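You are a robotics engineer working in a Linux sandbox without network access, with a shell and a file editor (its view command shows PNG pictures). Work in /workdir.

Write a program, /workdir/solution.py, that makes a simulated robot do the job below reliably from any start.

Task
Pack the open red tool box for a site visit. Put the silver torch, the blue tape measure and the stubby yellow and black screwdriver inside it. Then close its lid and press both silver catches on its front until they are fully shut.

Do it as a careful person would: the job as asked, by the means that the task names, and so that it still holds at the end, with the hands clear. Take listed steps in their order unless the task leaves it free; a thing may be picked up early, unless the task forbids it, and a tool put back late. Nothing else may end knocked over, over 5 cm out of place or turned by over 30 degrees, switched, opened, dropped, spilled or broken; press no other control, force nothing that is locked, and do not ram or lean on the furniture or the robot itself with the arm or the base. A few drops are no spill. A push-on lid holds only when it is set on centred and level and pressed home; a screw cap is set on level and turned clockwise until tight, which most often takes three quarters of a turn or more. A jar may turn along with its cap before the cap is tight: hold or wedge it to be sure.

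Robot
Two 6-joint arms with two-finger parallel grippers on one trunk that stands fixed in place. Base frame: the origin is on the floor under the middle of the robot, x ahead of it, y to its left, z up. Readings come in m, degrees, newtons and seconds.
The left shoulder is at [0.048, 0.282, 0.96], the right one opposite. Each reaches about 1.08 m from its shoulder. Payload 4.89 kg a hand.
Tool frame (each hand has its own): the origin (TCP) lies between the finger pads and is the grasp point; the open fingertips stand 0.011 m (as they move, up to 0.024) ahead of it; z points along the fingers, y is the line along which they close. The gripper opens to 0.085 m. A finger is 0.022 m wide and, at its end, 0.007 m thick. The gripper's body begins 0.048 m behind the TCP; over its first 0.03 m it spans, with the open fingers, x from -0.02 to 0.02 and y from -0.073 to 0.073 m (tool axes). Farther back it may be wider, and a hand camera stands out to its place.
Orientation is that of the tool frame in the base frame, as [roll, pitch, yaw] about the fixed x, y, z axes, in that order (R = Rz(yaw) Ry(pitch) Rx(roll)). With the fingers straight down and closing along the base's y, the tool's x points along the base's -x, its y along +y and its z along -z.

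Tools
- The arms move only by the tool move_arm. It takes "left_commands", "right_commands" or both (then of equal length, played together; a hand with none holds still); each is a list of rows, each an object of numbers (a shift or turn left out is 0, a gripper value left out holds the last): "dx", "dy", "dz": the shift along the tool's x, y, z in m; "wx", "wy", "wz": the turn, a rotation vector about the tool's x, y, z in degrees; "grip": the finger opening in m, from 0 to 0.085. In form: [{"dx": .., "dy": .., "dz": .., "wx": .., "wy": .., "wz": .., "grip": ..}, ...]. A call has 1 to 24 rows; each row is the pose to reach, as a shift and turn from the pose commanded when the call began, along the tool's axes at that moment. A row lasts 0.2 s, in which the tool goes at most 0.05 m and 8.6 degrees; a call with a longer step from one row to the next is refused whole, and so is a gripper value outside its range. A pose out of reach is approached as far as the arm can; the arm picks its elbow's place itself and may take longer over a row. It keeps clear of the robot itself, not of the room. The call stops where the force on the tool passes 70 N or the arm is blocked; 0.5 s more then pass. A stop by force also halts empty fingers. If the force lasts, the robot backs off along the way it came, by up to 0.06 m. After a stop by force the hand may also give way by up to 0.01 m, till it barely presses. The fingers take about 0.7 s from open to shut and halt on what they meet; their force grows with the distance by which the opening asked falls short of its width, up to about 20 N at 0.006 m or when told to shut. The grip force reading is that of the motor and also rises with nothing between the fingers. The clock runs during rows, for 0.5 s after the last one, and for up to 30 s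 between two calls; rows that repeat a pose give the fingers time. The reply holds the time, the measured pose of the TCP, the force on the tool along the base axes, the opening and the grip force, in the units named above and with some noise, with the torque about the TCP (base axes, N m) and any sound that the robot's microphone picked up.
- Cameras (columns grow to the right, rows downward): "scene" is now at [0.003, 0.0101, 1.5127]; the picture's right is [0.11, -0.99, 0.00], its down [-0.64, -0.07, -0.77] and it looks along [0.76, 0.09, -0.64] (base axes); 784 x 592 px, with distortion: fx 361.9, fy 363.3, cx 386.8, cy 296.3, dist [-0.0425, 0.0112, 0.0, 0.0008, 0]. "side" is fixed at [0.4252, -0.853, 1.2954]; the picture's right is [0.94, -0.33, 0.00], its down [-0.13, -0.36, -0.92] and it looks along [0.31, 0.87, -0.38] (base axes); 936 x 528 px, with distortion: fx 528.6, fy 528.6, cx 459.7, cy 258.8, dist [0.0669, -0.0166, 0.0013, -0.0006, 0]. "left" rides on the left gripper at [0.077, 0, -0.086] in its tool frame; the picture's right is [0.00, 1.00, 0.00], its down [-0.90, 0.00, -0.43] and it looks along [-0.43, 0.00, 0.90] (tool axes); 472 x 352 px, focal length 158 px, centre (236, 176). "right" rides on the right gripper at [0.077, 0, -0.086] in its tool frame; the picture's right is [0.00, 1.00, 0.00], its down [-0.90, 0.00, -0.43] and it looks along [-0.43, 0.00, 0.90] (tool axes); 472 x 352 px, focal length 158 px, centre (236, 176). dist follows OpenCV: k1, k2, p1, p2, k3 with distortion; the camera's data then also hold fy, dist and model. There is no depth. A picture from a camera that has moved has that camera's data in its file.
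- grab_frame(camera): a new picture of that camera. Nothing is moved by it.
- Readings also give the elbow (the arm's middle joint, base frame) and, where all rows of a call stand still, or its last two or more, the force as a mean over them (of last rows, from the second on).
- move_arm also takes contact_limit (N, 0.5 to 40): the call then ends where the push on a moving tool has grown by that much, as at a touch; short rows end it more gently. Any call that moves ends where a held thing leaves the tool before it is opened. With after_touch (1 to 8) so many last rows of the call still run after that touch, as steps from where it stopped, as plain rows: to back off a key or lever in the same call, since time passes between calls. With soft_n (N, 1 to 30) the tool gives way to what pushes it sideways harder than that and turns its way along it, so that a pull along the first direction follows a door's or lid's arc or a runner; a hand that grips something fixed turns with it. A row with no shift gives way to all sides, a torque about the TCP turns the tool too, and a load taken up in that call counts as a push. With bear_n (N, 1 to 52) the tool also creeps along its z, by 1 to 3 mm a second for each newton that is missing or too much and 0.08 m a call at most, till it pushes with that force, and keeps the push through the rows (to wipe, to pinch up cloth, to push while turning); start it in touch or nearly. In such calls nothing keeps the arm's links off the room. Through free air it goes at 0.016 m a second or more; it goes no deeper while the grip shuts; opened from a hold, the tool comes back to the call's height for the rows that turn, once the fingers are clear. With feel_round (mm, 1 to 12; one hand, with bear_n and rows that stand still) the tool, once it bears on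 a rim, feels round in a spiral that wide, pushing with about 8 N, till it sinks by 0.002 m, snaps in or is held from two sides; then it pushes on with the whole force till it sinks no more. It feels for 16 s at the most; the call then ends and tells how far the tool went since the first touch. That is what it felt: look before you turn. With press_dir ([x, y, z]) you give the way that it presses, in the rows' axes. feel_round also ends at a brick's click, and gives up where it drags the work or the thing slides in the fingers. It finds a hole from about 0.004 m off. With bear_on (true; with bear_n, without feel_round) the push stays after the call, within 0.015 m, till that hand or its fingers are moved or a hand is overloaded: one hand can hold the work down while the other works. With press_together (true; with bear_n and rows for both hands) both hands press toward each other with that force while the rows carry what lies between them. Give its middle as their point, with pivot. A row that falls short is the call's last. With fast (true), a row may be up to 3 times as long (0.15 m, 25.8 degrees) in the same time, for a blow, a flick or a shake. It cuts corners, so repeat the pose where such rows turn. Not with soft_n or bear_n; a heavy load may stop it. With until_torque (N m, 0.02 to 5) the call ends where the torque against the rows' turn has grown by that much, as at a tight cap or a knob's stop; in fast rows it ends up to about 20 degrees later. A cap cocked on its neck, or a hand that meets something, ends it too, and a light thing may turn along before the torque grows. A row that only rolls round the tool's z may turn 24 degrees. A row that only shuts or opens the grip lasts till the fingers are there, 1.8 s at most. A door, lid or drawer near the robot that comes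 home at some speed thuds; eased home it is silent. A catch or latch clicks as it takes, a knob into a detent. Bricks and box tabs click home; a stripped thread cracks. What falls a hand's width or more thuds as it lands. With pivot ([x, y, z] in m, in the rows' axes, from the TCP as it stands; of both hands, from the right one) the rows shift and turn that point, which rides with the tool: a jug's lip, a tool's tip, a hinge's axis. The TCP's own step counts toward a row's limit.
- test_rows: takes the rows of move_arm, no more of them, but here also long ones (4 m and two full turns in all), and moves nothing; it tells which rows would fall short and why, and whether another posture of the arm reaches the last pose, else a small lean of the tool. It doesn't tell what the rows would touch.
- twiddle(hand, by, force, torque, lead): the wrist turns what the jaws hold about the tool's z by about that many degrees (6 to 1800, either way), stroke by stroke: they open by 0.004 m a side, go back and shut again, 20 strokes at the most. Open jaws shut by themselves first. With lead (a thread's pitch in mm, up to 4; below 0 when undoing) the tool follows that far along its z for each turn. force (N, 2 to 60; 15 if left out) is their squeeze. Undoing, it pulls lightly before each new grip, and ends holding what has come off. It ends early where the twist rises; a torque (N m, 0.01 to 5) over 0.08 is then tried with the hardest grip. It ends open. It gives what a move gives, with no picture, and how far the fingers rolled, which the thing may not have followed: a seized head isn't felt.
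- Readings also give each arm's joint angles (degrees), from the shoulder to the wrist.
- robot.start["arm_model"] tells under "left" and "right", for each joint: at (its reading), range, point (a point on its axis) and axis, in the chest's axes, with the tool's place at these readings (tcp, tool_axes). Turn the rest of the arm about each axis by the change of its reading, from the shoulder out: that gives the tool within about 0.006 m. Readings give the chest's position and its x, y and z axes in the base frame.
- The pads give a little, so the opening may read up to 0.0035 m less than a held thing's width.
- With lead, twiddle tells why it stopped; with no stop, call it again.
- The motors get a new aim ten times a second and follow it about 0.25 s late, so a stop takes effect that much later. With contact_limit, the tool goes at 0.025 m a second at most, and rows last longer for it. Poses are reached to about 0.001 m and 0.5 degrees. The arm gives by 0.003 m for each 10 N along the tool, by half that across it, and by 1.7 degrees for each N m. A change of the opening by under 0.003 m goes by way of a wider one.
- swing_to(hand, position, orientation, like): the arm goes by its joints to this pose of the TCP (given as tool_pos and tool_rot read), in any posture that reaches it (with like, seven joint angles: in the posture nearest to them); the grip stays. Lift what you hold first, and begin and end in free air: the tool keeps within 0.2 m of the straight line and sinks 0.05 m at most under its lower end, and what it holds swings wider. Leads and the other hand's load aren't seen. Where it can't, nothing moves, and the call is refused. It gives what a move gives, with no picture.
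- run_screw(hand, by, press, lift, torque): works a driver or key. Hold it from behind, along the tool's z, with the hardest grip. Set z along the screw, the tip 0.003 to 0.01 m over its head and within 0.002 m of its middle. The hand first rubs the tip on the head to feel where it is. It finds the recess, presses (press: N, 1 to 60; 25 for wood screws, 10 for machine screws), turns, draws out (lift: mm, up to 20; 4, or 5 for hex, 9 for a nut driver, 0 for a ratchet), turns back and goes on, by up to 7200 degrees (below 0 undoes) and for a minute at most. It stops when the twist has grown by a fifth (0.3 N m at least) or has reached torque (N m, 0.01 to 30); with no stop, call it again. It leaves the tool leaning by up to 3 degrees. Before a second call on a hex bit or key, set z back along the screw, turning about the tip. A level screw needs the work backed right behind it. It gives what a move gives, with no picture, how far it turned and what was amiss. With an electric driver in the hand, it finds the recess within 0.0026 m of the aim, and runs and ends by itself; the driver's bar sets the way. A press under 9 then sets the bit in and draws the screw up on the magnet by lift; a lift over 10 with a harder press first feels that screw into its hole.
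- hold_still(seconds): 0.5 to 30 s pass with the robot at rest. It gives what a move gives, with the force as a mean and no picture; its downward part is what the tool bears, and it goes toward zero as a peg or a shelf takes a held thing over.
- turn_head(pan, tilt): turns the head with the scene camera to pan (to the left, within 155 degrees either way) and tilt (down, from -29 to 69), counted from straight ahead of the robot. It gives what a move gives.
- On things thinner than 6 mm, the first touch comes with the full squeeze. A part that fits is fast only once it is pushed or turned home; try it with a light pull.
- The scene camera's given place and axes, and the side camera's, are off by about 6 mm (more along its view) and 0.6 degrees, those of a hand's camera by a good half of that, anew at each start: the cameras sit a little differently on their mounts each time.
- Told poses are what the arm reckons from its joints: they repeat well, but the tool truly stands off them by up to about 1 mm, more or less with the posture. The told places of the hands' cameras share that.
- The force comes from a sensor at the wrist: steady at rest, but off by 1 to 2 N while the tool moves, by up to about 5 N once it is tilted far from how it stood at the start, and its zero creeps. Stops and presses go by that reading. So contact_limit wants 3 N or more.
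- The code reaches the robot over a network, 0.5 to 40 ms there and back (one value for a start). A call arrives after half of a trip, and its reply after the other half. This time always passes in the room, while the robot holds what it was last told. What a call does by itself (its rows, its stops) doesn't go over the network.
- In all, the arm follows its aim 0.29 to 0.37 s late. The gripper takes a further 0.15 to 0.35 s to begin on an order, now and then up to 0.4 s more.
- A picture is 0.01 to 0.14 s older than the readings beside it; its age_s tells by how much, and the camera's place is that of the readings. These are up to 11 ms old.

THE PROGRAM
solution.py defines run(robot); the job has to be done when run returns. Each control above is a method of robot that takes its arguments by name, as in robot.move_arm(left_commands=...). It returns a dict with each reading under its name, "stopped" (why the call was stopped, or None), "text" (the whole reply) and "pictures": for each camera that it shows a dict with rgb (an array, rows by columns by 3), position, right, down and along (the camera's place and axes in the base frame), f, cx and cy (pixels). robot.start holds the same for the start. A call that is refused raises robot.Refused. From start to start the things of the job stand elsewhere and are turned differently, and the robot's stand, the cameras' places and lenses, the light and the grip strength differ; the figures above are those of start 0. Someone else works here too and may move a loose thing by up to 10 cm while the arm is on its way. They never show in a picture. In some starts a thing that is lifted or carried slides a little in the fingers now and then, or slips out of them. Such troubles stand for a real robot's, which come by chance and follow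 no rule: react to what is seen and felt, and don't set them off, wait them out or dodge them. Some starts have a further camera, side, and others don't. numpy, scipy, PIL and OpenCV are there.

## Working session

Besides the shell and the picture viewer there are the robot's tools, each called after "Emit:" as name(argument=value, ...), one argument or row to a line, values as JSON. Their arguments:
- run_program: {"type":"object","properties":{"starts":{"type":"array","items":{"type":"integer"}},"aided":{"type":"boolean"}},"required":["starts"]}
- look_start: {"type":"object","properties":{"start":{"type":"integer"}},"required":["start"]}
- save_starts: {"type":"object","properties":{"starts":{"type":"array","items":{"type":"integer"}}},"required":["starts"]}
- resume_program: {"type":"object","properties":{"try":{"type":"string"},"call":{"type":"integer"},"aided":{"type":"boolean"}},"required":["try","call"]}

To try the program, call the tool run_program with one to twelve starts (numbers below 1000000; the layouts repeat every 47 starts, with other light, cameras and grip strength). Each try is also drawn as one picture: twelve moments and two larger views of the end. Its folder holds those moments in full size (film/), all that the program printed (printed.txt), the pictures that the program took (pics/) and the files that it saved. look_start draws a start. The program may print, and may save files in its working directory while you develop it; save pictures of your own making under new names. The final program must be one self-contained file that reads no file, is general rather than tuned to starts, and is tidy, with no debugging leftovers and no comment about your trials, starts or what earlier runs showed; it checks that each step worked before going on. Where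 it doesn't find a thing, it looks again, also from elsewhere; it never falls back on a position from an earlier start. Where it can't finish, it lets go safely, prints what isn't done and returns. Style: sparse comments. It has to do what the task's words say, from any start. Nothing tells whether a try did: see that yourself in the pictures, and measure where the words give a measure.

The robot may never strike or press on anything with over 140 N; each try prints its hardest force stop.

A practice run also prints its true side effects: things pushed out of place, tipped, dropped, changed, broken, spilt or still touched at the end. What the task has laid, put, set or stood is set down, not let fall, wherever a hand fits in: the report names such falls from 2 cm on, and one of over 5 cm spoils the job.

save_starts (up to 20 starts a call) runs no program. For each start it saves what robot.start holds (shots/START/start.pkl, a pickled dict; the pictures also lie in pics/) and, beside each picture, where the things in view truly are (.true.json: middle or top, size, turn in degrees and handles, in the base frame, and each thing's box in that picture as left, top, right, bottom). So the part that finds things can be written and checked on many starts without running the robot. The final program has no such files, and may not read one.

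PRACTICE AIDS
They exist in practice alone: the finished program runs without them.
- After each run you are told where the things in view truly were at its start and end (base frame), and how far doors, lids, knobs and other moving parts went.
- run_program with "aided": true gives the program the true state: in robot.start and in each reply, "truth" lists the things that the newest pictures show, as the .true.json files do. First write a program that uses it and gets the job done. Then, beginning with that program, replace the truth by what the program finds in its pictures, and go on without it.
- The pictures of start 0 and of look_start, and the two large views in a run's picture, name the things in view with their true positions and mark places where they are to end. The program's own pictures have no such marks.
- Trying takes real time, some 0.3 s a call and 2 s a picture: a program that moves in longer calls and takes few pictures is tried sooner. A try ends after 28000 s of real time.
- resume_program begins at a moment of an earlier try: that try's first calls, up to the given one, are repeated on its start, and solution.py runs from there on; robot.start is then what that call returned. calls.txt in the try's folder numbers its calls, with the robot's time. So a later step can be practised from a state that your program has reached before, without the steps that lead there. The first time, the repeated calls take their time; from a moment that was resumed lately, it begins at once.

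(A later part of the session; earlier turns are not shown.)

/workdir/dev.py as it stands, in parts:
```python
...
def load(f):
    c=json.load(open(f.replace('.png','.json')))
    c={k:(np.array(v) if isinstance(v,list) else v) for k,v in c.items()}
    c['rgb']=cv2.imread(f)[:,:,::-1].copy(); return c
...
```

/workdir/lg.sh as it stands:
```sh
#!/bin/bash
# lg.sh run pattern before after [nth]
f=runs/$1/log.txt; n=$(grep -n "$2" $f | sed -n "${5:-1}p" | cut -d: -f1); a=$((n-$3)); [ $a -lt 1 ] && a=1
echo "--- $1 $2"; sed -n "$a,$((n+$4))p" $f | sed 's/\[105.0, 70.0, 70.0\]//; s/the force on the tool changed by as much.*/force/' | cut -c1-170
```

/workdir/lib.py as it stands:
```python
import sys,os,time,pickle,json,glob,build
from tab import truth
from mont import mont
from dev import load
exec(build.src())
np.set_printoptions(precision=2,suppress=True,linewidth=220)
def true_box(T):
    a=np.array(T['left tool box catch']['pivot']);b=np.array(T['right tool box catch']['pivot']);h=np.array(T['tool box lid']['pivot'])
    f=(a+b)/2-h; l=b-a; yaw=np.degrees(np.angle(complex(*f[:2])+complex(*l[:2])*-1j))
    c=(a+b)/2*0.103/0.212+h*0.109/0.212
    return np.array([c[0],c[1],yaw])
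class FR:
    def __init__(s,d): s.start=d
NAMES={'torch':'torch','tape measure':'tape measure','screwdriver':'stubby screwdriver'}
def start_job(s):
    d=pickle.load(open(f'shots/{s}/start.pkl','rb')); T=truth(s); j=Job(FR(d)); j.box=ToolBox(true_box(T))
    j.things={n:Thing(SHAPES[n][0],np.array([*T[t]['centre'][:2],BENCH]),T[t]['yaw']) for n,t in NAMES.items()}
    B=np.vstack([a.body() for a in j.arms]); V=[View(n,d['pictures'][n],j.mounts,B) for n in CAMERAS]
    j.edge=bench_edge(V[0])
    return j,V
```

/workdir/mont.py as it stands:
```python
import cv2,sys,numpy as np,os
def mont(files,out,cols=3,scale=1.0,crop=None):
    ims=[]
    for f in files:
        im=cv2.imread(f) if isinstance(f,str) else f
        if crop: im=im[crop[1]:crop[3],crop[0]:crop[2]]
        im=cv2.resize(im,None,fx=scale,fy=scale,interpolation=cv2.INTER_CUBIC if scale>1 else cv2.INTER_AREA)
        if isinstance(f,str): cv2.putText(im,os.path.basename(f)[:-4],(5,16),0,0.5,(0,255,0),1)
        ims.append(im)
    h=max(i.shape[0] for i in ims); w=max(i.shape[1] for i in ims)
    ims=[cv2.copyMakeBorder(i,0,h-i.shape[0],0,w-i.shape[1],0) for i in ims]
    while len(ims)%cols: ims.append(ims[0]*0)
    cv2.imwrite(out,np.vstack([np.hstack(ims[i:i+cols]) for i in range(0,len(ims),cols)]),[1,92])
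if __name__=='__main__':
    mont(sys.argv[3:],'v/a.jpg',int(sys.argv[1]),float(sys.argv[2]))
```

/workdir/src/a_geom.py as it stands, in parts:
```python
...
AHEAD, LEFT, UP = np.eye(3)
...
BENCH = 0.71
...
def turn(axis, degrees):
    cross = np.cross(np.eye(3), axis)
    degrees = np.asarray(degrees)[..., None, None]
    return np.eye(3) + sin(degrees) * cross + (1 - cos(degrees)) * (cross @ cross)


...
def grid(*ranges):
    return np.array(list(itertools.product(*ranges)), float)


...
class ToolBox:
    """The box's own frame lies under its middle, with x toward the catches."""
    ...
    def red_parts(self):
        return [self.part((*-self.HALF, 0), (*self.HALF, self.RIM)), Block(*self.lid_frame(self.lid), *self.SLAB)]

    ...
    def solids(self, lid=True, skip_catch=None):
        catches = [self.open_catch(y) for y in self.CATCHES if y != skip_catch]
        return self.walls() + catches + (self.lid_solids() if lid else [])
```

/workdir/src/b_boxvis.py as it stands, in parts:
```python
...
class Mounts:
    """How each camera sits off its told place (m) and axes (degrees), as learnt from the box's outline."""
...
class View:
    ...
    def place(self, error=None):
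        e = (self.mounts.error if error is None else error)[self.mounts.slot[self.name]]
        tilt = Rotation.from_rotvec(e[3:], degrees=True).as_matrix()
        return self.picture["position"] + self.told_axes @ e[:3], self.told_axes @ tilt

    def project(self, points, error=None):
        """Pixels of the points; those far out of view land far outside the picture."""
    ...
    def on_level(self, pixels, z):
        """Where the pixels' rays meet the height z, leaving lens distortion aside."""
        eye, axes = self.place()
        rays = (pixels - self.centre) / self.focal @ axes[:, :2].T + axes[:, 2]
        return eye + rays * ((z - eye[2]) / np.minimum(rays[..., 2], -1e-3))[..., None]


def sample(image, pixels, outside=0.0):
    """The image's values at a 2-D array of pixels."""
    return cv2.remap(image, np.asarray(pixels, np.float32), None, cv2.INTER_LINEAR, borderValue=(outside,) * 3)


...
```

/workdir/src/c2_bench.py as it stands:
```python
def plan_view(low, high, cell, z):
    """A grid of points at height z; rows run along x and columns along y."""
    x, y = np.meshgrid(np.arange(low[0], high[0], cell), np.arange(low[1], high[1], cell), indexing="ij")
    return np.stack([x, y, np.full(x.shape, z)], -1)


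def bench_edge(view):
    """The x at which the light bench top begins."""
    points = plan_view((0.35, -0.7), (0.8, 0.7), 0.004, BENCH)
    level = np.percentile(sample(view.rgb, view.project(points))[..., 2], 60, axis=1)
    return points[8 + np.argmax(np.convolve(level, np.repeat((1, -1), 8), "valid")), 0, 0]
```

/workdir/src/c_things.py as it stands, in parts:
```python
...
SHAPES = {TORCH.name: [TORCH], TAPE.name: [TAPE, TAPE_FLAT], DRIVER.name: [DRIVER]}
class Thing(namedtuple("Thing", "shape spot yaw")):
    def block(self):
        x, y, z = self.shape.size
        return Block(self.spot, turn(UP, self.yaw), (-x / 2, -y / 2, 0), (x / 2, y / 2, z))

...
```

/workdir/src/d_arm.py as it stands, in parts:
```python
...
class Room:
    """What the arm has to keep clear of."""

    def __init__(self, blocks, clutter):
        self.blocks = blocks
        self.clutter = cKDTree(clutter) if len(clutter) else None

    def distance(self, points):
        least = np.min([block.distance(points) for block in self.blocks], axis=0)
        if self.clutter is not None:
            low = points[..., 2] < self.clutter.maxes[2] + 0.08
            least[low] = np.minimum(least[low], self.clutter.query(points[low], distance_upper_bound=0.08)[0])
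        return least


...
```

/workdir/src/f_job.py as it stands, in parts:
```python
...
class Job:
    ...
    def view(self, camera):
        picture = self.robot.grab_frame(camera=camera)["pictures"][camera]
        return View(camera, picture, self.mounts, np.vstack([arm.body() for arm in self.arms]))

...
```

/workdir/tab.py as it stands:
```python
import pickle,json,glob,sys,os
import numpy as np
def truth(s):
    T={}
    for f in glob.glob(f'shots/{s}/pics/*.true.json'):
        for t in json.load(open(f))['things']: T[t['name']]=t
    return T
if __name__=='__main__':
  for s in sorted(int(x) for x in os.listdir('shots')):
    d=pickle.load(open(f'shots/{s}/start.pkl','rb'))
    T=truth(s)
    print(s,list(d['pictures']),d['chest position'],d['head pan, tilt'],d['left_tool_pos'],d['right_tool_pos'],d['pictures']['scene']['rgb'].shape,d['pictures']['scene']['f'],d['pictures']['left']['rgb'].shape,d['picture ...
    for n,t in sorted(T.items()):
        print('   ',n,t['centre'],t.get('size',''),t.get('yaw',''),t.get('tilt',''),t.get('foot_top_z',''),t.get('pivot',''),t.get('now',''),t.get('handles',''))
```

```bash
cd /workdir && ./lg.sh 007_start15 TROUBLE 6 10; ./lg.sh 007_start15 shut_catch 6 36
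```

```text
--- 007_start15 TROUBLE
109   mv l 3  0.06 t 106 [823. 643. 940.] gap 60.4 F [-1.1, 0.1, 0.5]   
109 route 2 [ 38.8  44.8  81.5   0.4 -28.7 -74.4]
111   mv l 12   t 109 [774. 672. 817.] gap 60.4 F [-0.5, -1.4, 0.6]   
112 find screwdriver ['l'] pic 26 [(1.0, 0.033, [794.0, 654.0], 115)] ([0.794, 0.654, 0.726], 115.0, 0)
114   mv l 18 6  t 112 [789. 651. 768.] gap 60.4 F [-0.6, -1.7, 0.8]   stopped in row 14 (left hand): force
114   mv l 2   t 113 [773. 673. 817.] gap 60.4 F [-0.2, -1.2, 0.2]   
114 TROUBLE the fingers met something above the screwdriver
114 == seek screwdriver
114 plan_vantage left 8.1
114 plan_vantage right 131.9
114 route 2 [ 35.1  41.5  63.5   2.1  -8.  -75.6]
115   mv l 5   t 115 [771. 715. 933.] gap 60.4 F [-0.5, 0.3, -0.3]   
117   mv l 3  0.085 t 117 [771. 715. 933.] gap 85.2 F [-0.3, 0.0, 0.0]   
118   mv l 3   t 118 [730. 684. 936.] gap 85.2 F [-0.3, 0.0, 0.3]   
119   mv l 4   t 120 [810. 683. 939.] gap 85.2 F [-1.1, -0.1, 0.1]   
121 box ['l', 'l', 'l', 's'] [706.7 231.1  -5. ] 105 err [ 1.9 -1.9 -0. ] moved False pic 30
121 find torch ['l', 'l', 'l'] pic 30 [] ([0.699, 0.23, 0.736], -121.0, 0)
--- 007_start15 shut_catch
172 route 3 [  -1.9   31.1   73.    -3.2   -2.8 -150. ]
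173   mv l 9   t 185 [767. 251. 993.] gap 60.4 F [-0.1, -0.3, -0.1] [-0.0, 70.0, 70.0]  
174   mv l 3  0.085 t 186 [767. 251. 993.] gap 85.2 F [0.1, -0.5, 0.1] [-0.0, 70.0, 70.0]  
175   mv l 3   t 188 [753. 201. 995.] gap 85.2 F [-0.1, 0.2, -0.1] [-0.0, 70.0, 70.0]  
177   mv l 4   t 189 [819. 248. 996.] gap 85.2 F [-0.7, -0.1, 0.1] [-0.0, 70.0, 70.0]  
178 box ['l', 'l', 'l', 's'] [705.6 231.7  -4.9] 0 err [ 0.8 -1.3  0.1] moved False pic 44
178 == shut_catch 0.12
179 plan_catch left 3.2
179 plan_catch right 155.3
181   mv l 3  0.0 t 193 [819. 248. 996.] gap 0.0 F [-0.6, -0.4, -0.4] [-0.0, 70.0, 70.0]  
181 route 4 [  19.8   70.3   28.    32.8  -44.1 -137.2]
182   mv l 10   t 195 [894. 400. 847.] gap 0.0 F [-0.6, -1.9, 2.6] [-0.0, 70.0, 70.0]  
184 box ['s', 'l'] [705.3 230.   -4.9] 0 err [ 0.6 -3.   0.1] moved False pic 46
187   mv l 24 5  t 199 [894. 399. 791.] gap 0.0 F [-0.7, -2.1, 2.6] [-0.0, 70.0, 70.0]  stopped in row 15 (left hand): force
188   mv l 7   t 201 [875. 423. 883.] gap 0.0 F [-0.9, -2.0, 1.9] [-0.0, 70.0, 70.0]  
188 TROUBLE the catch did not click
188 == shut_catch 0.12
189 plan_catch left 3.1
189 plan_catch right 155.1
190   mv l 3  0.0 t 203 [875. 423. 883.] gap 0.0 F [-0.6, -1.9, 2.1] [-0.0, 70.0, 70.0]  
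190 route 2 [  19.4   70.    28.    31.6  -42.9 -137.9]
191   mv l 3   t 204 [894. 396. 847.] gap 0.0 F [-0.8, -1.1, 2.2] [-0.0, 70.0, 70.0]  
193 box ['s', 'l'] [705.5 229.8  -5. ] 0 err [ 0.7 -3.2  0. ] moved False pic 48
195   mv l 24 5  t 208 [894. 396. 788.] gap 0.0 F [-0.8, -1.4, 2.4] [-0.0, 70.0, 70.0]  stopped in row 14 (left hand): force
197   mv l 7   t 210 [877. 420. 884.] gap 0.0 F [-0.6, -1.5, 2.2] [-0.0, 70.0, 65.3]  
197 TROUBLE the catch did not click
197 == shut_catch 0.12
197 plan_catch left 3.2
197 plan_catch right 155.0
198   mv l 3  0.0 t 212 [877. 420. 884.] gap 0.0 F [-0.9, -1.7, 2.1] [-0.0, 70.0, 65.3]  
198 route 2 [  19.5   70.2   28.    32.5  -43.8 -137.4]
199   mv l 3   t 213 [895. 396. 847.] gap 0.0 F [-0.6, -1.3, 1.9] [-0.0, 70.0, 65.3]  
201 box ['s', 'l'] [705.7 229.6  -5. ] 0 err [ 0.9 -3.4  0. ] moved False pic 50
203   mv l 24 5  t 217 [895. 396. 791.] gap 0.0 F [-1.0, -2.2, 2.7] [-0.0, 70.0, 65.3]  stopped in row 15 (left hand): force
205   mv l 7   t 219 [876. 420. 882.] gap 0.0 F [-1.0, -1.6, 1.7] [-0.0, 70.0, 60.4]  
205 TROUBLE the catch did not click
205 == shut_catch 0.12
205 plan_catch left 3.2
205 plan_catch right 155.1
206   mv l 3  0.0 t 220 [876. 420. 883.] gap 0.0 F [-0.9, -1.5, 2.0] [-0.0, 70.0, 60.4]  
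206 route 2 [  19.3   70.5   27.    31.8  -42.8 -137.6]
207   mv l 3   t 222 [895. 397. 848.] gap 0.0 F [-0.8, -1.2, 1.8] [-0.0, 70.0, 60.4]  
209 box ['s', 'l'] [705.7 229.5  -5. ] 0 err [ 0.9 -3.6 -0. ] moved False pic 52
```

```bash
cd /workdir && ls runs/007_start15/pics | grep png | tr '\n' ' '; python3 - <<'E'
import glob
from mont import mont
f=sorted(glob.glob('runs/007_start15/pics/*.png')); f=[x for x in f if '000_' not in x]
mont([f[i] for i in (21,25,40,45,34,35,7,10,33)],'v/a.jpg',3,1.3)
E
```

```text
000_left.png 000_right.png 000_scene.png 000_side.png 004_scene.png 005_left.png 006_right.png 008_right.png 010_right.png 013_right.png 014_scene.png 018_right.png 025_scene.png 026_right.png 033_right.png 037_right.png 039_right.png 041_right.png 042_scene.png 046_right.png 053_scene.png 054_right.png 061_right.png 065_left.png 067_left.png 070_left.png 071_scene.png 072_scene.png 073_right.png 077_left.png 083_left.png 085_left.png 087_left.png 088_scene.png 091_left.png 098_scene.png 099_left.png 105_left.png 108_left.png 111_left.png 113_left.png 114_scene.png 117_scene.png 118_left.png 129_left.png 131_left.png 133_left.png 134_scene.png 137_scene.png 138_left.png 143_scene.png 144_left.png 149_scene.png 150_left.png 155_scene.png 156_left.png 
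```

View /workdir/v/a.jpg

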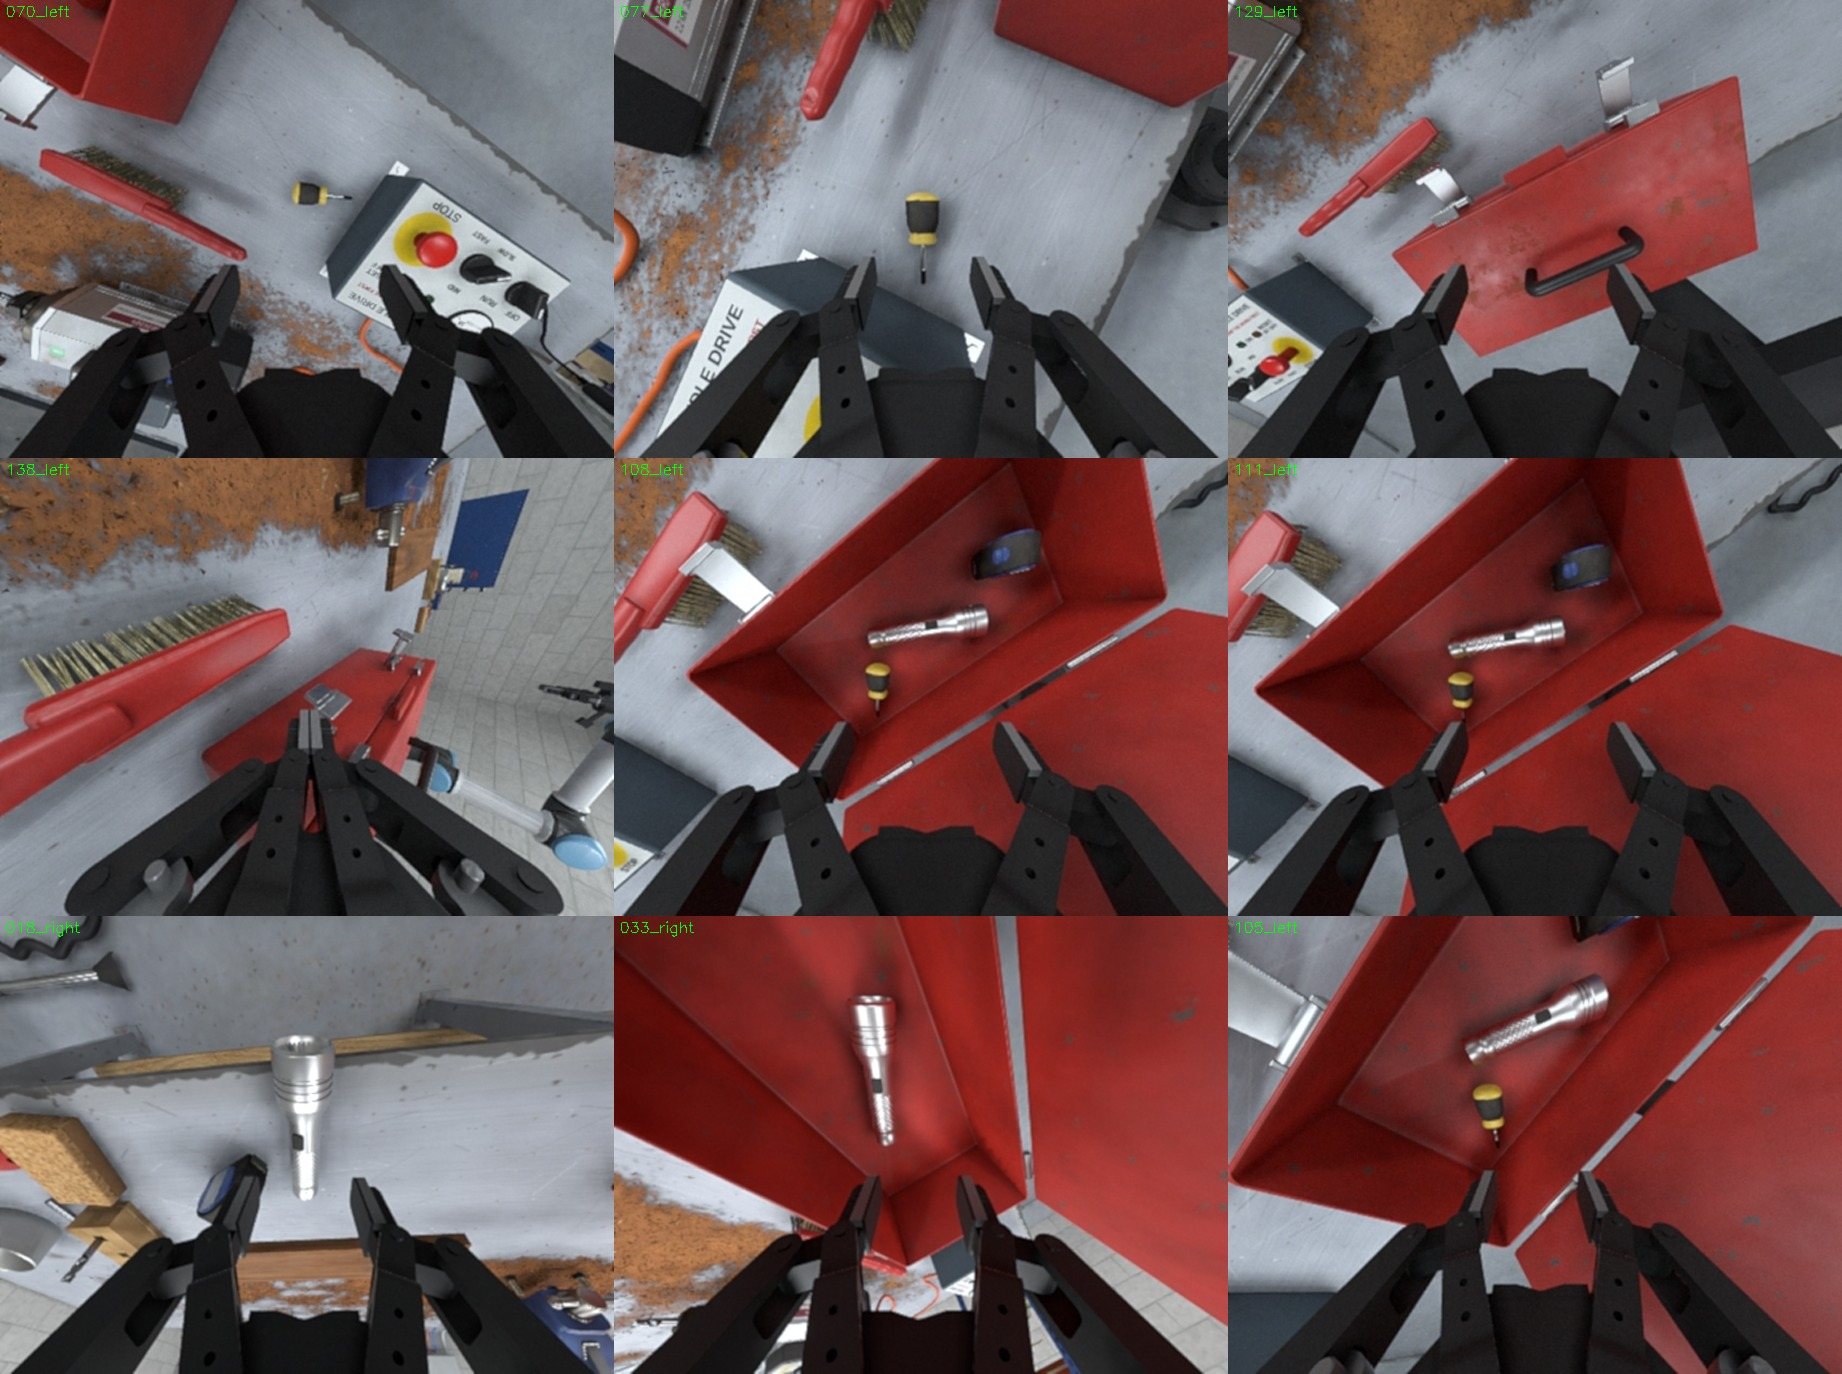

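```bash
cd /workdir && export OMP_NUM_THREADS=1 && cat >> src/c2_bench.py <<'E'
def stereo_points(view, others):
    """Where the view's textured pixels lie, found by laying the other pictures over it at height after height."""
    def detail(v):
        fine = cv2.GaussianBlur(np.sqrt(v.rgb), (0, 0), 0.8)
        return np.clip(fine - cv2.GaussianBlur(fine, (0, 0), 2.5), -0.6, 0.6)

    def window(image):
        return cv2.GaussianBlur(cv2.transform(image * image, np.ones((1, 3))), (9, 9), 2)

    eye = view.place()[0]
    heights = eye[2] - 1 / np.arange(0.8, 8, 0.06)
    corners = np.float32(view.centre + grid((-30, 30), (-70, -10)))
    mine, size = detail(view), tuple(view.size.tolist())
    theirs = [detail(other) + 3 * (1 - other.open[..., None]) for other in others]
    costs = np.zeros((len(heights), *view.open.shape), np.float32)
    for cost, z in zip(costs, heights):
        for other, image in zip(others, theirs):
            warp = cv2.getPerspectiveTransform(np.float32(other.project(view.on_level(corners, z))), corners)
            cost += window(cv2.warpPerspective(image, warp, size, borderValue=(3, 3, 3)) - mine)
    least, texture = costs.min(0), window(mine)
    rows, columns = np.nonzero((least < 0.5 * texture) & (texture > 0.03) & (view.open > 0))
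    costs = costs[:, rows, columns]
    best = costs.argmin(0)
    rival = np.where(np.abs(np.arange(len(heights))[:, None] - best) > 5, costs, np.inf).min(0)
    sure = rival > 3 * least[rows, columns]
    return view.on_level(np.column_stack([columns, rows])[sure], heights[best[sure]])


def raised_points(views, cell=0.006):
    """Columns of points under all that two of the pictures agree to stand above the bench."""
    clouds = [stereo_points(view, [v for v in views if v is not view]) for view in views]
    eye = views[0].place()[0]
    clouds = [c[(c[:, 2] > BENCH + 0.014) & (np.linalg.norm(c - eye, axis=1) < 0.55)] for c in clouds]
    points = np.vstack([a[cKDTree(b).query(a, k=[6], distance_upper_bound=0.006)[0][:, 0] < 1]
                        for a, b in itertools.permutations(clouds, 2)])
    tops = np.unique(np.round(points / cell), axis=0) * cell
    points = (tops[:, None] - np.outer(np.arange(0, 0.2, 3 * cell), UP)).reshape(-1, 3)
    return np.unique(points[points[:, 2] > BENCH].round(4), axis=0)


E
cat >> lib.py <<'E'
def run_data(run):
    f=[x for x in sorted(glob.glob(f'/workdir/runs/{run}/pics/*.png')) if '/000_' not in x]
    M=pickle.load(open(f'/workdir/runs/{run}/meta.pkl','rb'))
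    assert len(f)==len(M),(len(f),len(M))
    for m,x in zip(M,f): m['file']=x
    return M
def mview(m,mounts=None):
    if mounts is None: mounts=Mounts(); mounts.error=m['mounts']
    return View(m['cam'],load(m['file']),mounts,m['balls'])
def triples(M):
    I=[i for i,m in enumerate(M) if 'close_views' in m['who']]
    return [I[k:k+3] for k in range(0,len(I)-2,3)]
E
cat > tstereo.py <<'E'
from lib import *
ims=[]
for run,ks in eval(sys.argv[1]):
  M=run_data(run); TR=triples(M); print(run,TR)
  for k in ks:
    V=[mview(M[i]) for i in TR[k]]; t0=time.time(); P=raised_points(V); dt=time.time()-t0
    m=M[TR[k][-1]]; box=ToolBox(*m['box']); T=m['truth']
    th=[Thing(SHAPES[n][0],np.array([*T[t]['centre'][:2],BENCH]),T[t]['yaw']) for n,t in NAMES.items()] if T else []
    known=Room(box.red_parts()+box.solids()+[t.block() for t in th],[]).distance(P)<0.02
    c=V[0].on_level(np.array([236,126.]),BENCH)[:2]; cell=0.0015
    G=plan_view(c-0.33,c+0.33,cell,BENCH)[:440,:440]; im=sample(V[0].rgb,V[0].project(G))[:,:,::-1].astype(np.uint8).copy()
    cm=cv2.applyColorMap(np.arange(256,dtype=np.uint8)[None],cv2.COLORMAP_JET)[0]
    for i in np.argsort(P[:,2]):
        p=P[i]; r,q=((p[:2]-c+0.33)/cell).astype(int)
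        if not known[i]: cv2.circle(im,(int(q),int(r)),2,cm[int(np.clip((p[2]-BENCH)/0.16,0,1)*255)].tolist(),-1)
        else: cv2.circle(im,(int(q),int(r)),0,(255,255,255),-1)
    ims.append(im[::-1,::-1].copy()); print(len(P),(~known).sum(),round(dt,1))
mont(ims,'v/a.jpg',4,1)
E
python3 tstereo.py "[('007_start15',[0,1,2,4,5]),('007_start13',[0,1,2]),('007_start1',[0,1,4,7])]"
```

```text
007_start15 [[3, 4, 5], [11, 12, 13], [19, 20, 21], [26, 27, 28], [34, 35, 36], [40, 41, 42]]
6264 4004 1.3
4932 3937 1.4
11089 10408 1.4
9546 868 1.4
12792 3058 1.3
007_start13 [[3, 4, 5], [8, 9, 10], [13, 14, 15], [23, 24, 25], [29, 30, 31], [37, 38, 39], [43, 44, 45], [49, 50, 51], [55, 56, 57], [61, 62, 63], [67, 68, 69], [73, 74, 75], [79, 80, 81], [85, 86, 87], [91, 92, 93]]
6553 2854 1.2
4096 3254 1.4
2561 2045 1.1
007_start1 [[3, 4, 5], [13, 14, 15], [21, 22, 23], [31, 32, 33], [39, 40, 41], [44, 45, 46], [52, 53, 54], [58, 59, 60]]
3221 2050 1.1
4024 751 1.1
3212 2937 1.3
5035 785 1.1
```

View /workdir/v/a.jpg

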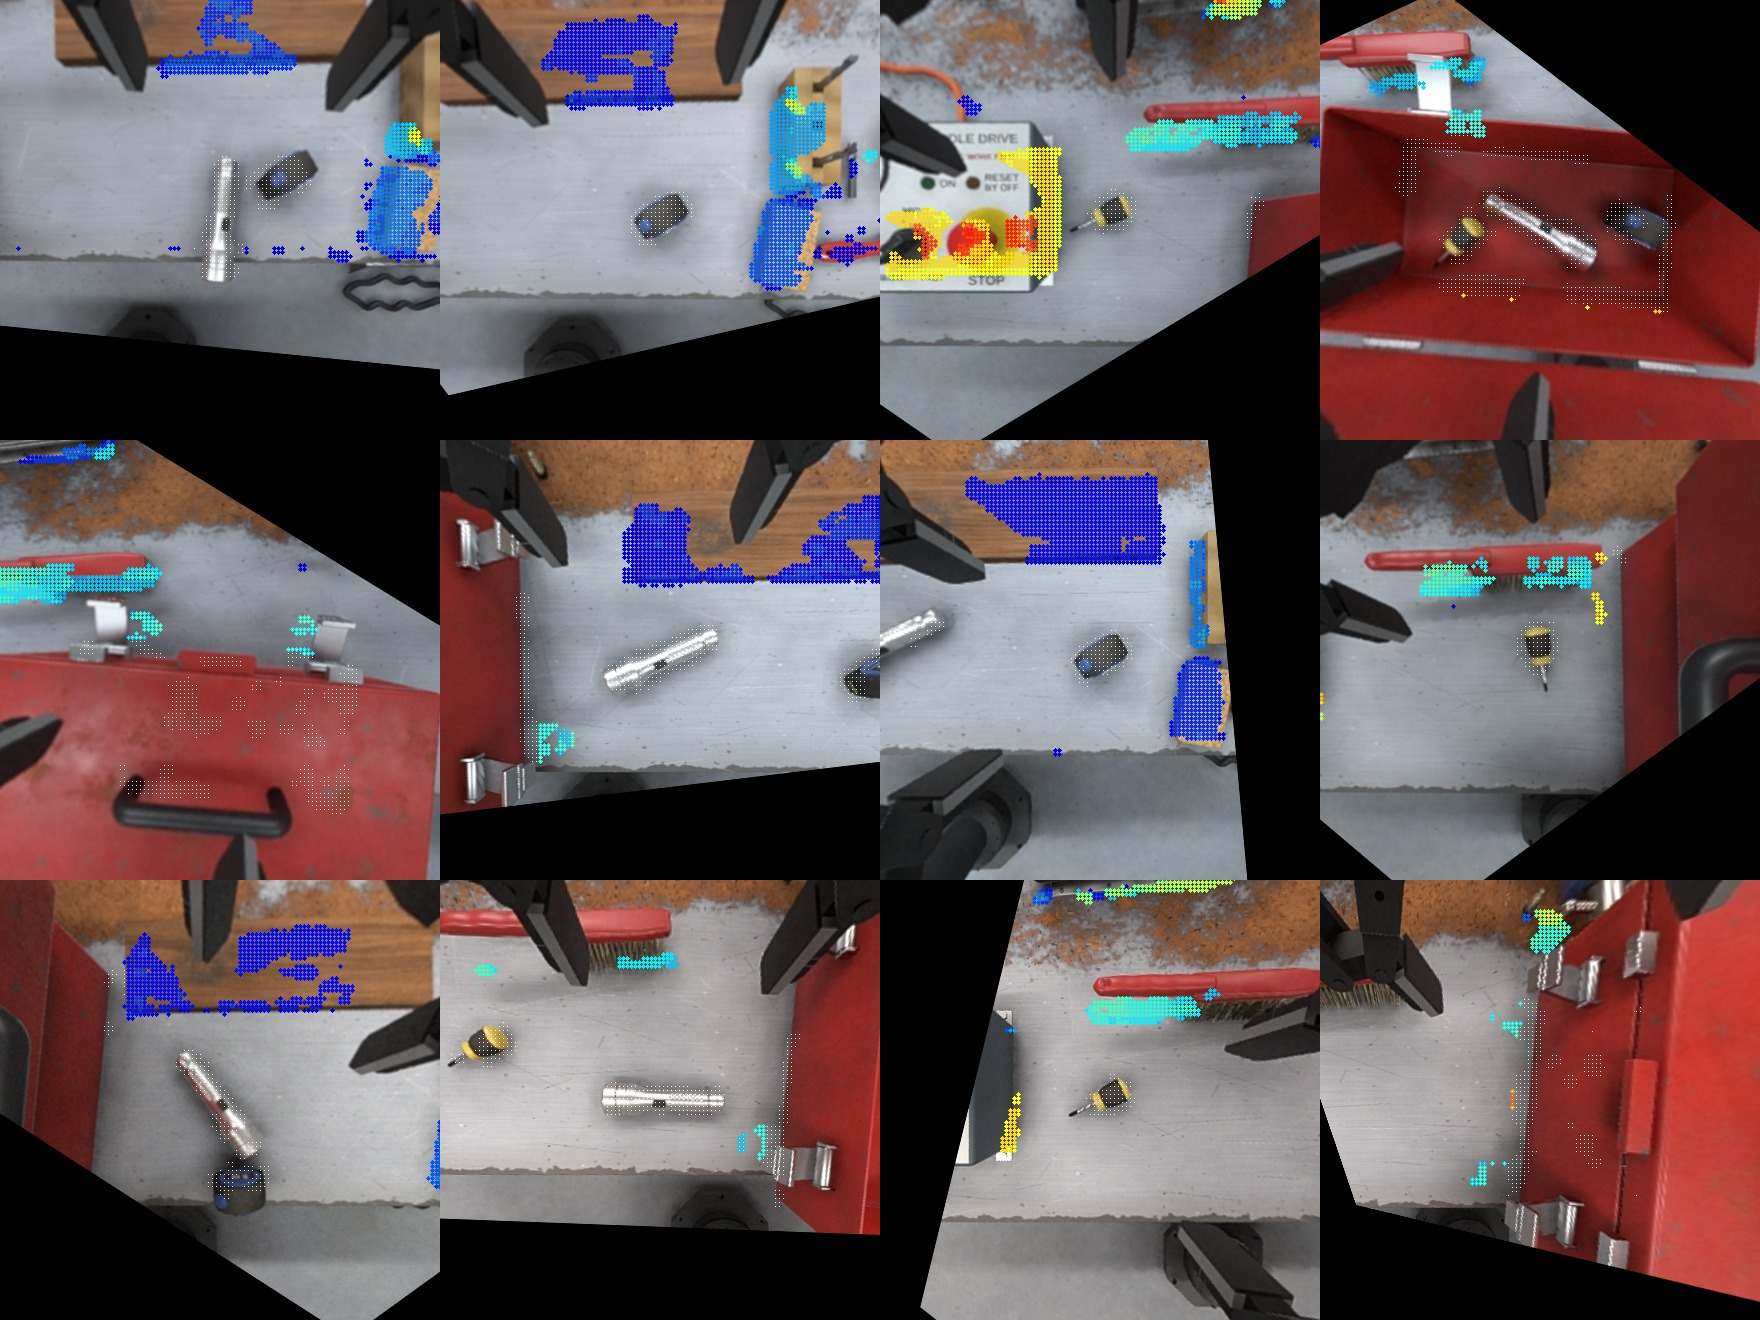

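```bash
cd /workdir && export OMP_NUM_THREADS=1 && python3 - <<'E'
p='src/c2_bench.py'; s=open(p).read()
i=s.index("def stereo_points")
s=s[:i]+'''def stereo_points(view, others):
    """Where the view's textured pixels lie, found by laying the other pictures over it at height after height."""
    def detail(v):
        fine = cv2.GaussianBlur(np.sqrt(v.rgb), (0, 0), 0.8)
        return np.clip(fine - cv2.GaussianBlur(fine, (0, 0), 2.5), -0.6, 0.6)

    def energy(image):
        return cv2.GaussianBlur(cv2.transform(image * image, np.ones((1, 3))), (9, 9), 2)

    heights = view.place()[0][2] - 1 / np.arange(0.8, 8, 0.06)
    corners = np.float32(view.centre + grid((-30, 30), (-70, -10)))
    mine, size = detail(view), view.size.tolist()
    texture = energy(mine)
    chosen = np.nonzero((texture > 0.03) & (view.open > 0))
    costs = np.zeros((len(heights), len(chosen[0])), np.float32)
    for other in others:
        theirs = detail(other) + 3 * (1 - other.open[..., None])
        for cost, z in zip(costs, heights):
            warp = cv2.getPerspectiveTransform(np.float32(other.project(view.on_level(corners, z))), corners)
            unlike = energy(cv2.warpPerspective(theirs, warp, size, borderValue=(3, 3, 3)) - mine)
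            cost += np.minimum(unlike[chosen] / texture[chosen], 1)
    best, least = costs.argmin(0), costs.min(0)
    rival = np.where(np.abs(np.arange(len(heights))[:, None] - best) > 5, costs, np.inf).min(0)
    sure = (least < 1.15) & (rival > least + 0.5)
    return view.on_level(np.column_stack(chosen[::-1])[sure], heights[best[sure]])


def raised_points(views, cell=0.006):
    """Points that two of the pictures agree to stand above the bench."""
    clouds = [stereo_points(view, [v for v in views if v is not view]) for view in views]
    eye = views[0].place()[0]
    clouds = [c[(c[:, 2] > BENCH + 0.014) & (np.linalg.norm(c - eye, axis=1) < 0.55)] for c in clouds]
    points = np.vstack([a[cKDTree(b).query(a, k=[8], distance_upper_bound=0.006)[0][:, 0] < 1]
                        for a, b in itertools.permutations(clouds, 2)])
    return np.unique(np.round(points / cell), axis=0) * cell


'''
open(p,'w').write(s)
p='src/d_arm.py'; s=open(p).read()
s=s.replace('''    """What the arm has to keep clear of."""
''','''    """What the arm has to keep clear of: blocks, and all that lies under the clutter's points."""
''').replace('''        self.clutter = cKDTree(clutter) if len(clutter) else None
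''','''        columns = (clutter[:, None] - np.outer(np.arange(0, 0.2, 0.02), UP)).reshape(-1, 3)
        self.clutter = cKDTree(columns[columns[:, 2] > BENCH]) if len(clutter) else None
''')
open(p,'w').write(s)
E
python3 tstereo.py "[('007_start15',[0,1,2,4,5]),('007_start13',[0,1,2]),('007_start1',[0,1,4,7])]" | grep -v start
```

```text
Traceback (most recent call last):
  File "/workdir/tstereo.py", line 9, in <module>
    known=Room(box.red_parts()+box.solids()+[t.block() for t in th],[]).distance(P)<0.02
          ~~~~^^^^^^^^^^^^^^^^^^^^^^^^^^^^^^^^^^^^^^^^^^^^^^^^^^^^^^^^^
  File "<string>", line 429, in __init__
TypeError: list indices must be integers or slices, not tuple
```

View /workdir/v/a.jpg

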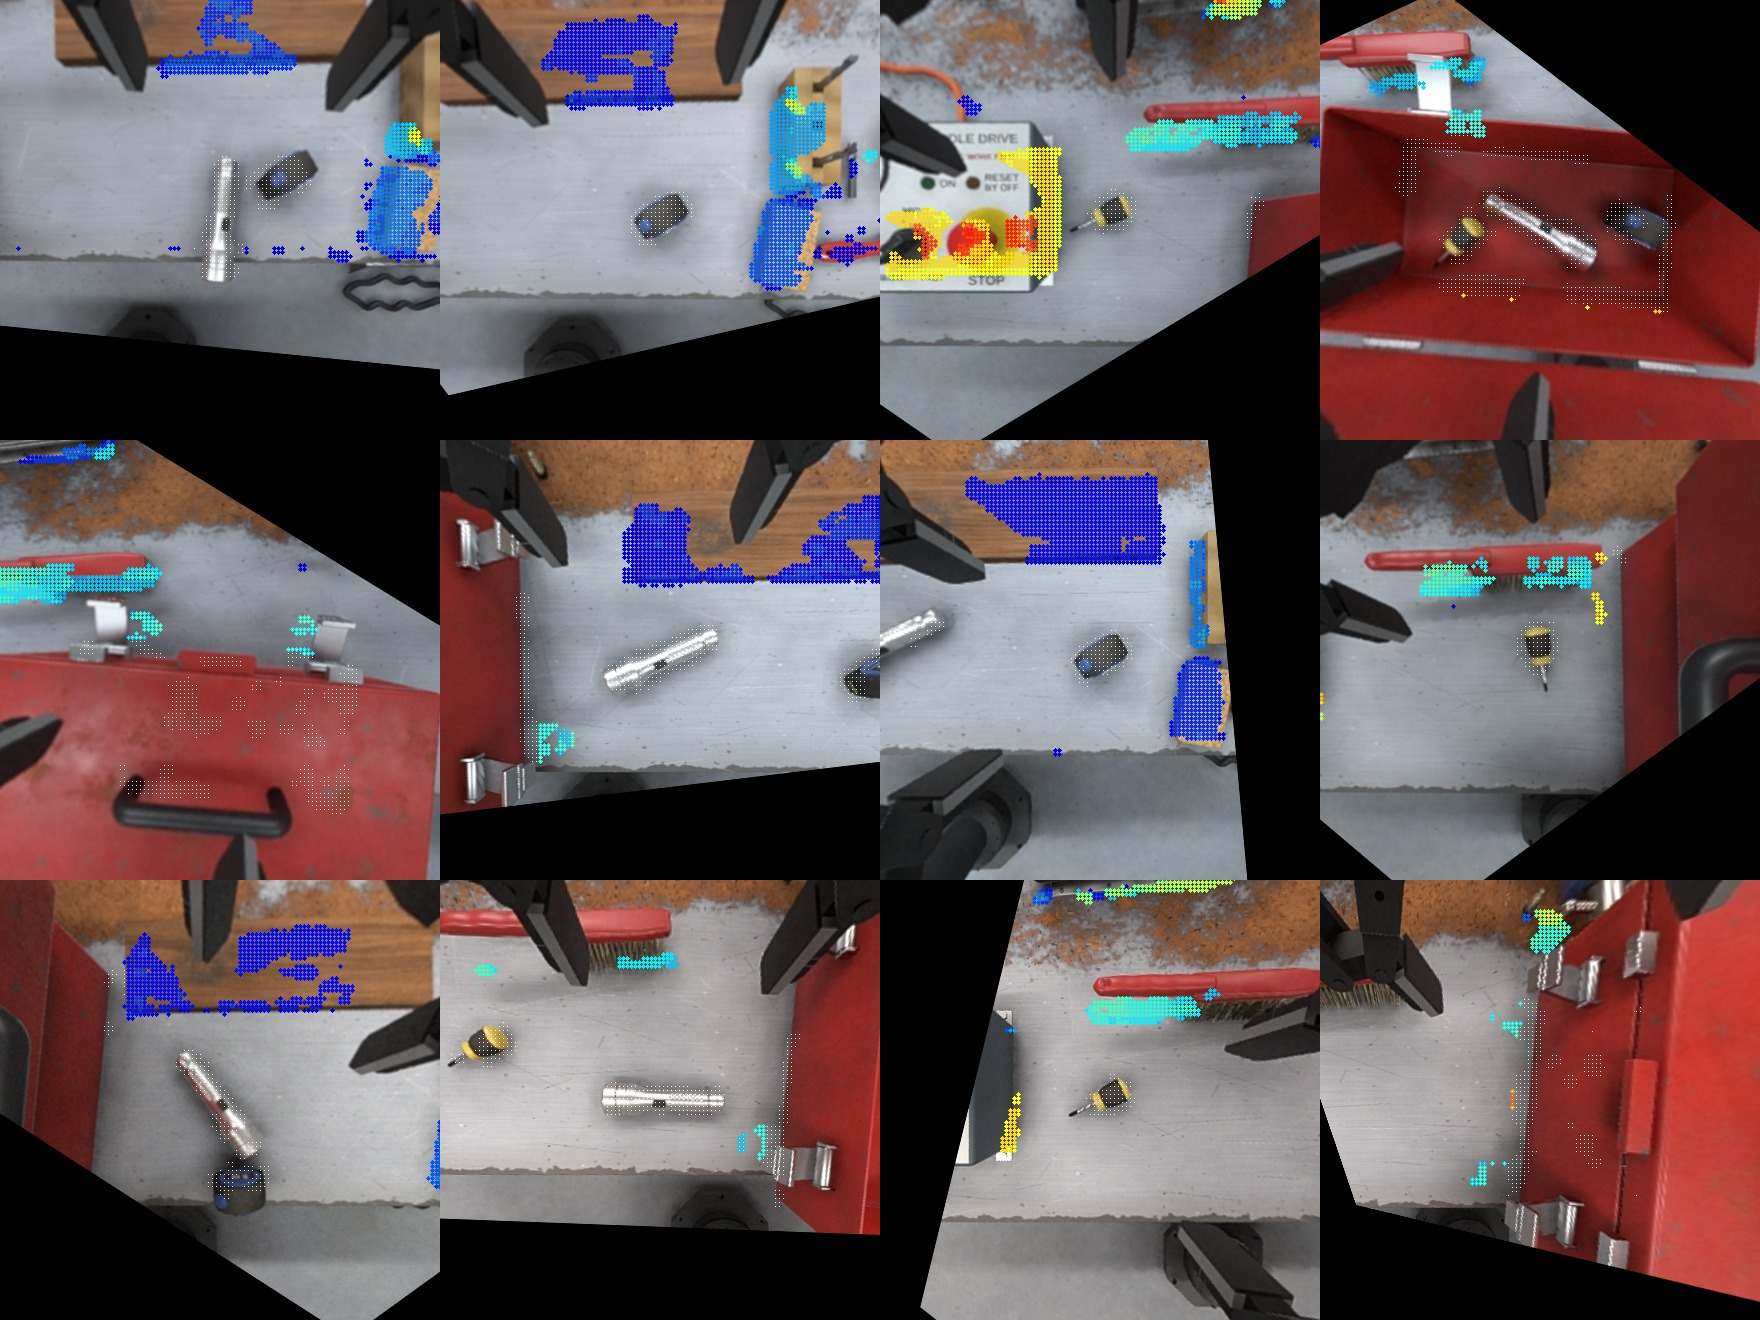

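```bash
cd /workdir && export OMP_NUM_THREADS=1 && sed -i 's/columns = (clutter\[:, None\] - /columns = (np.reshape(clutter, (-1, 1, 3)) - /' src/d_arm.py && sed -i "s/mont(ims,'v\/a.jpg',4,1)/mont(ims,'v\/a.jpg',4,0.8)/" tstereo.py && python3 tstereo.py "[('007_start15',[0,1,2,4,5]),('007_start13',[0,1,2]),('007_start1',[0,1,4,7])]" | grep -v start | tr '\n' ';'
```

```text
3468 2377 1.5;2784 2378 1.5;3383 2946 1.6;2940 300 1.7;3186 1078 1.7;3546 1851 1.7;2732 2306 1.5;1344 857 1.4;2952 1986 1.6;1693 327 1.4;1555 1354 1.6;1419 281 1.4;
```

View /workdir/v/a.jpg

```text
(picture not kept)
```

```bash
cd /workdir && export OMP_NUM_THREADS=1 && cat > tshape.py <<'E'
from lib import *
ims={n:[] for n in NAMES}
for run in ('007_start1','007_start5','007_start13','007_start15'):
    M=run_data(run)
    for m in M:
        if 'glance' in m['who']:
            v=mview(m); eye=v.place()[0]; c=v.on_level(np.array([236,170.]),0.73)
            n=min(NAMES,key=lambda n:np.linalg.norm(m['truth'][NAMES[n]]['centre']-c)); t=m['truth'][NAMES[n]]
            G=plan_view((-0.1,-0.045),(0.1,0.045),0.0005,0)@turn(UP,t['yaw']).T+t['centre']
            im=sample(v.rgb,v.project(G)).transpose(1,0,2)[:,:,::-1].astype(np.uint8).copy()
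            for k in range(0,400,20): cv2.line(im,(k,0),(k,12 if k%100==0 else 5),(0,255,0))
            for k in range(10,180,20): cv2.line(im,(0,k),(12 if k==90 else 5,k),(0,255,0))
            e=(eye-t['centre'])@turn(UP,t['yaw']); cv2.putText(im,str((e*1e3).astype(int))+f" t{t['tilt']}",(20,175),0,0.45,(0,255,0))
            ims[n].append(im)
mont([x for n in ims for x in (ims[n]*2)[:8]],'v/a.jpg',4,1)
E
python3 tshape.py
```

```text
(no output)
```

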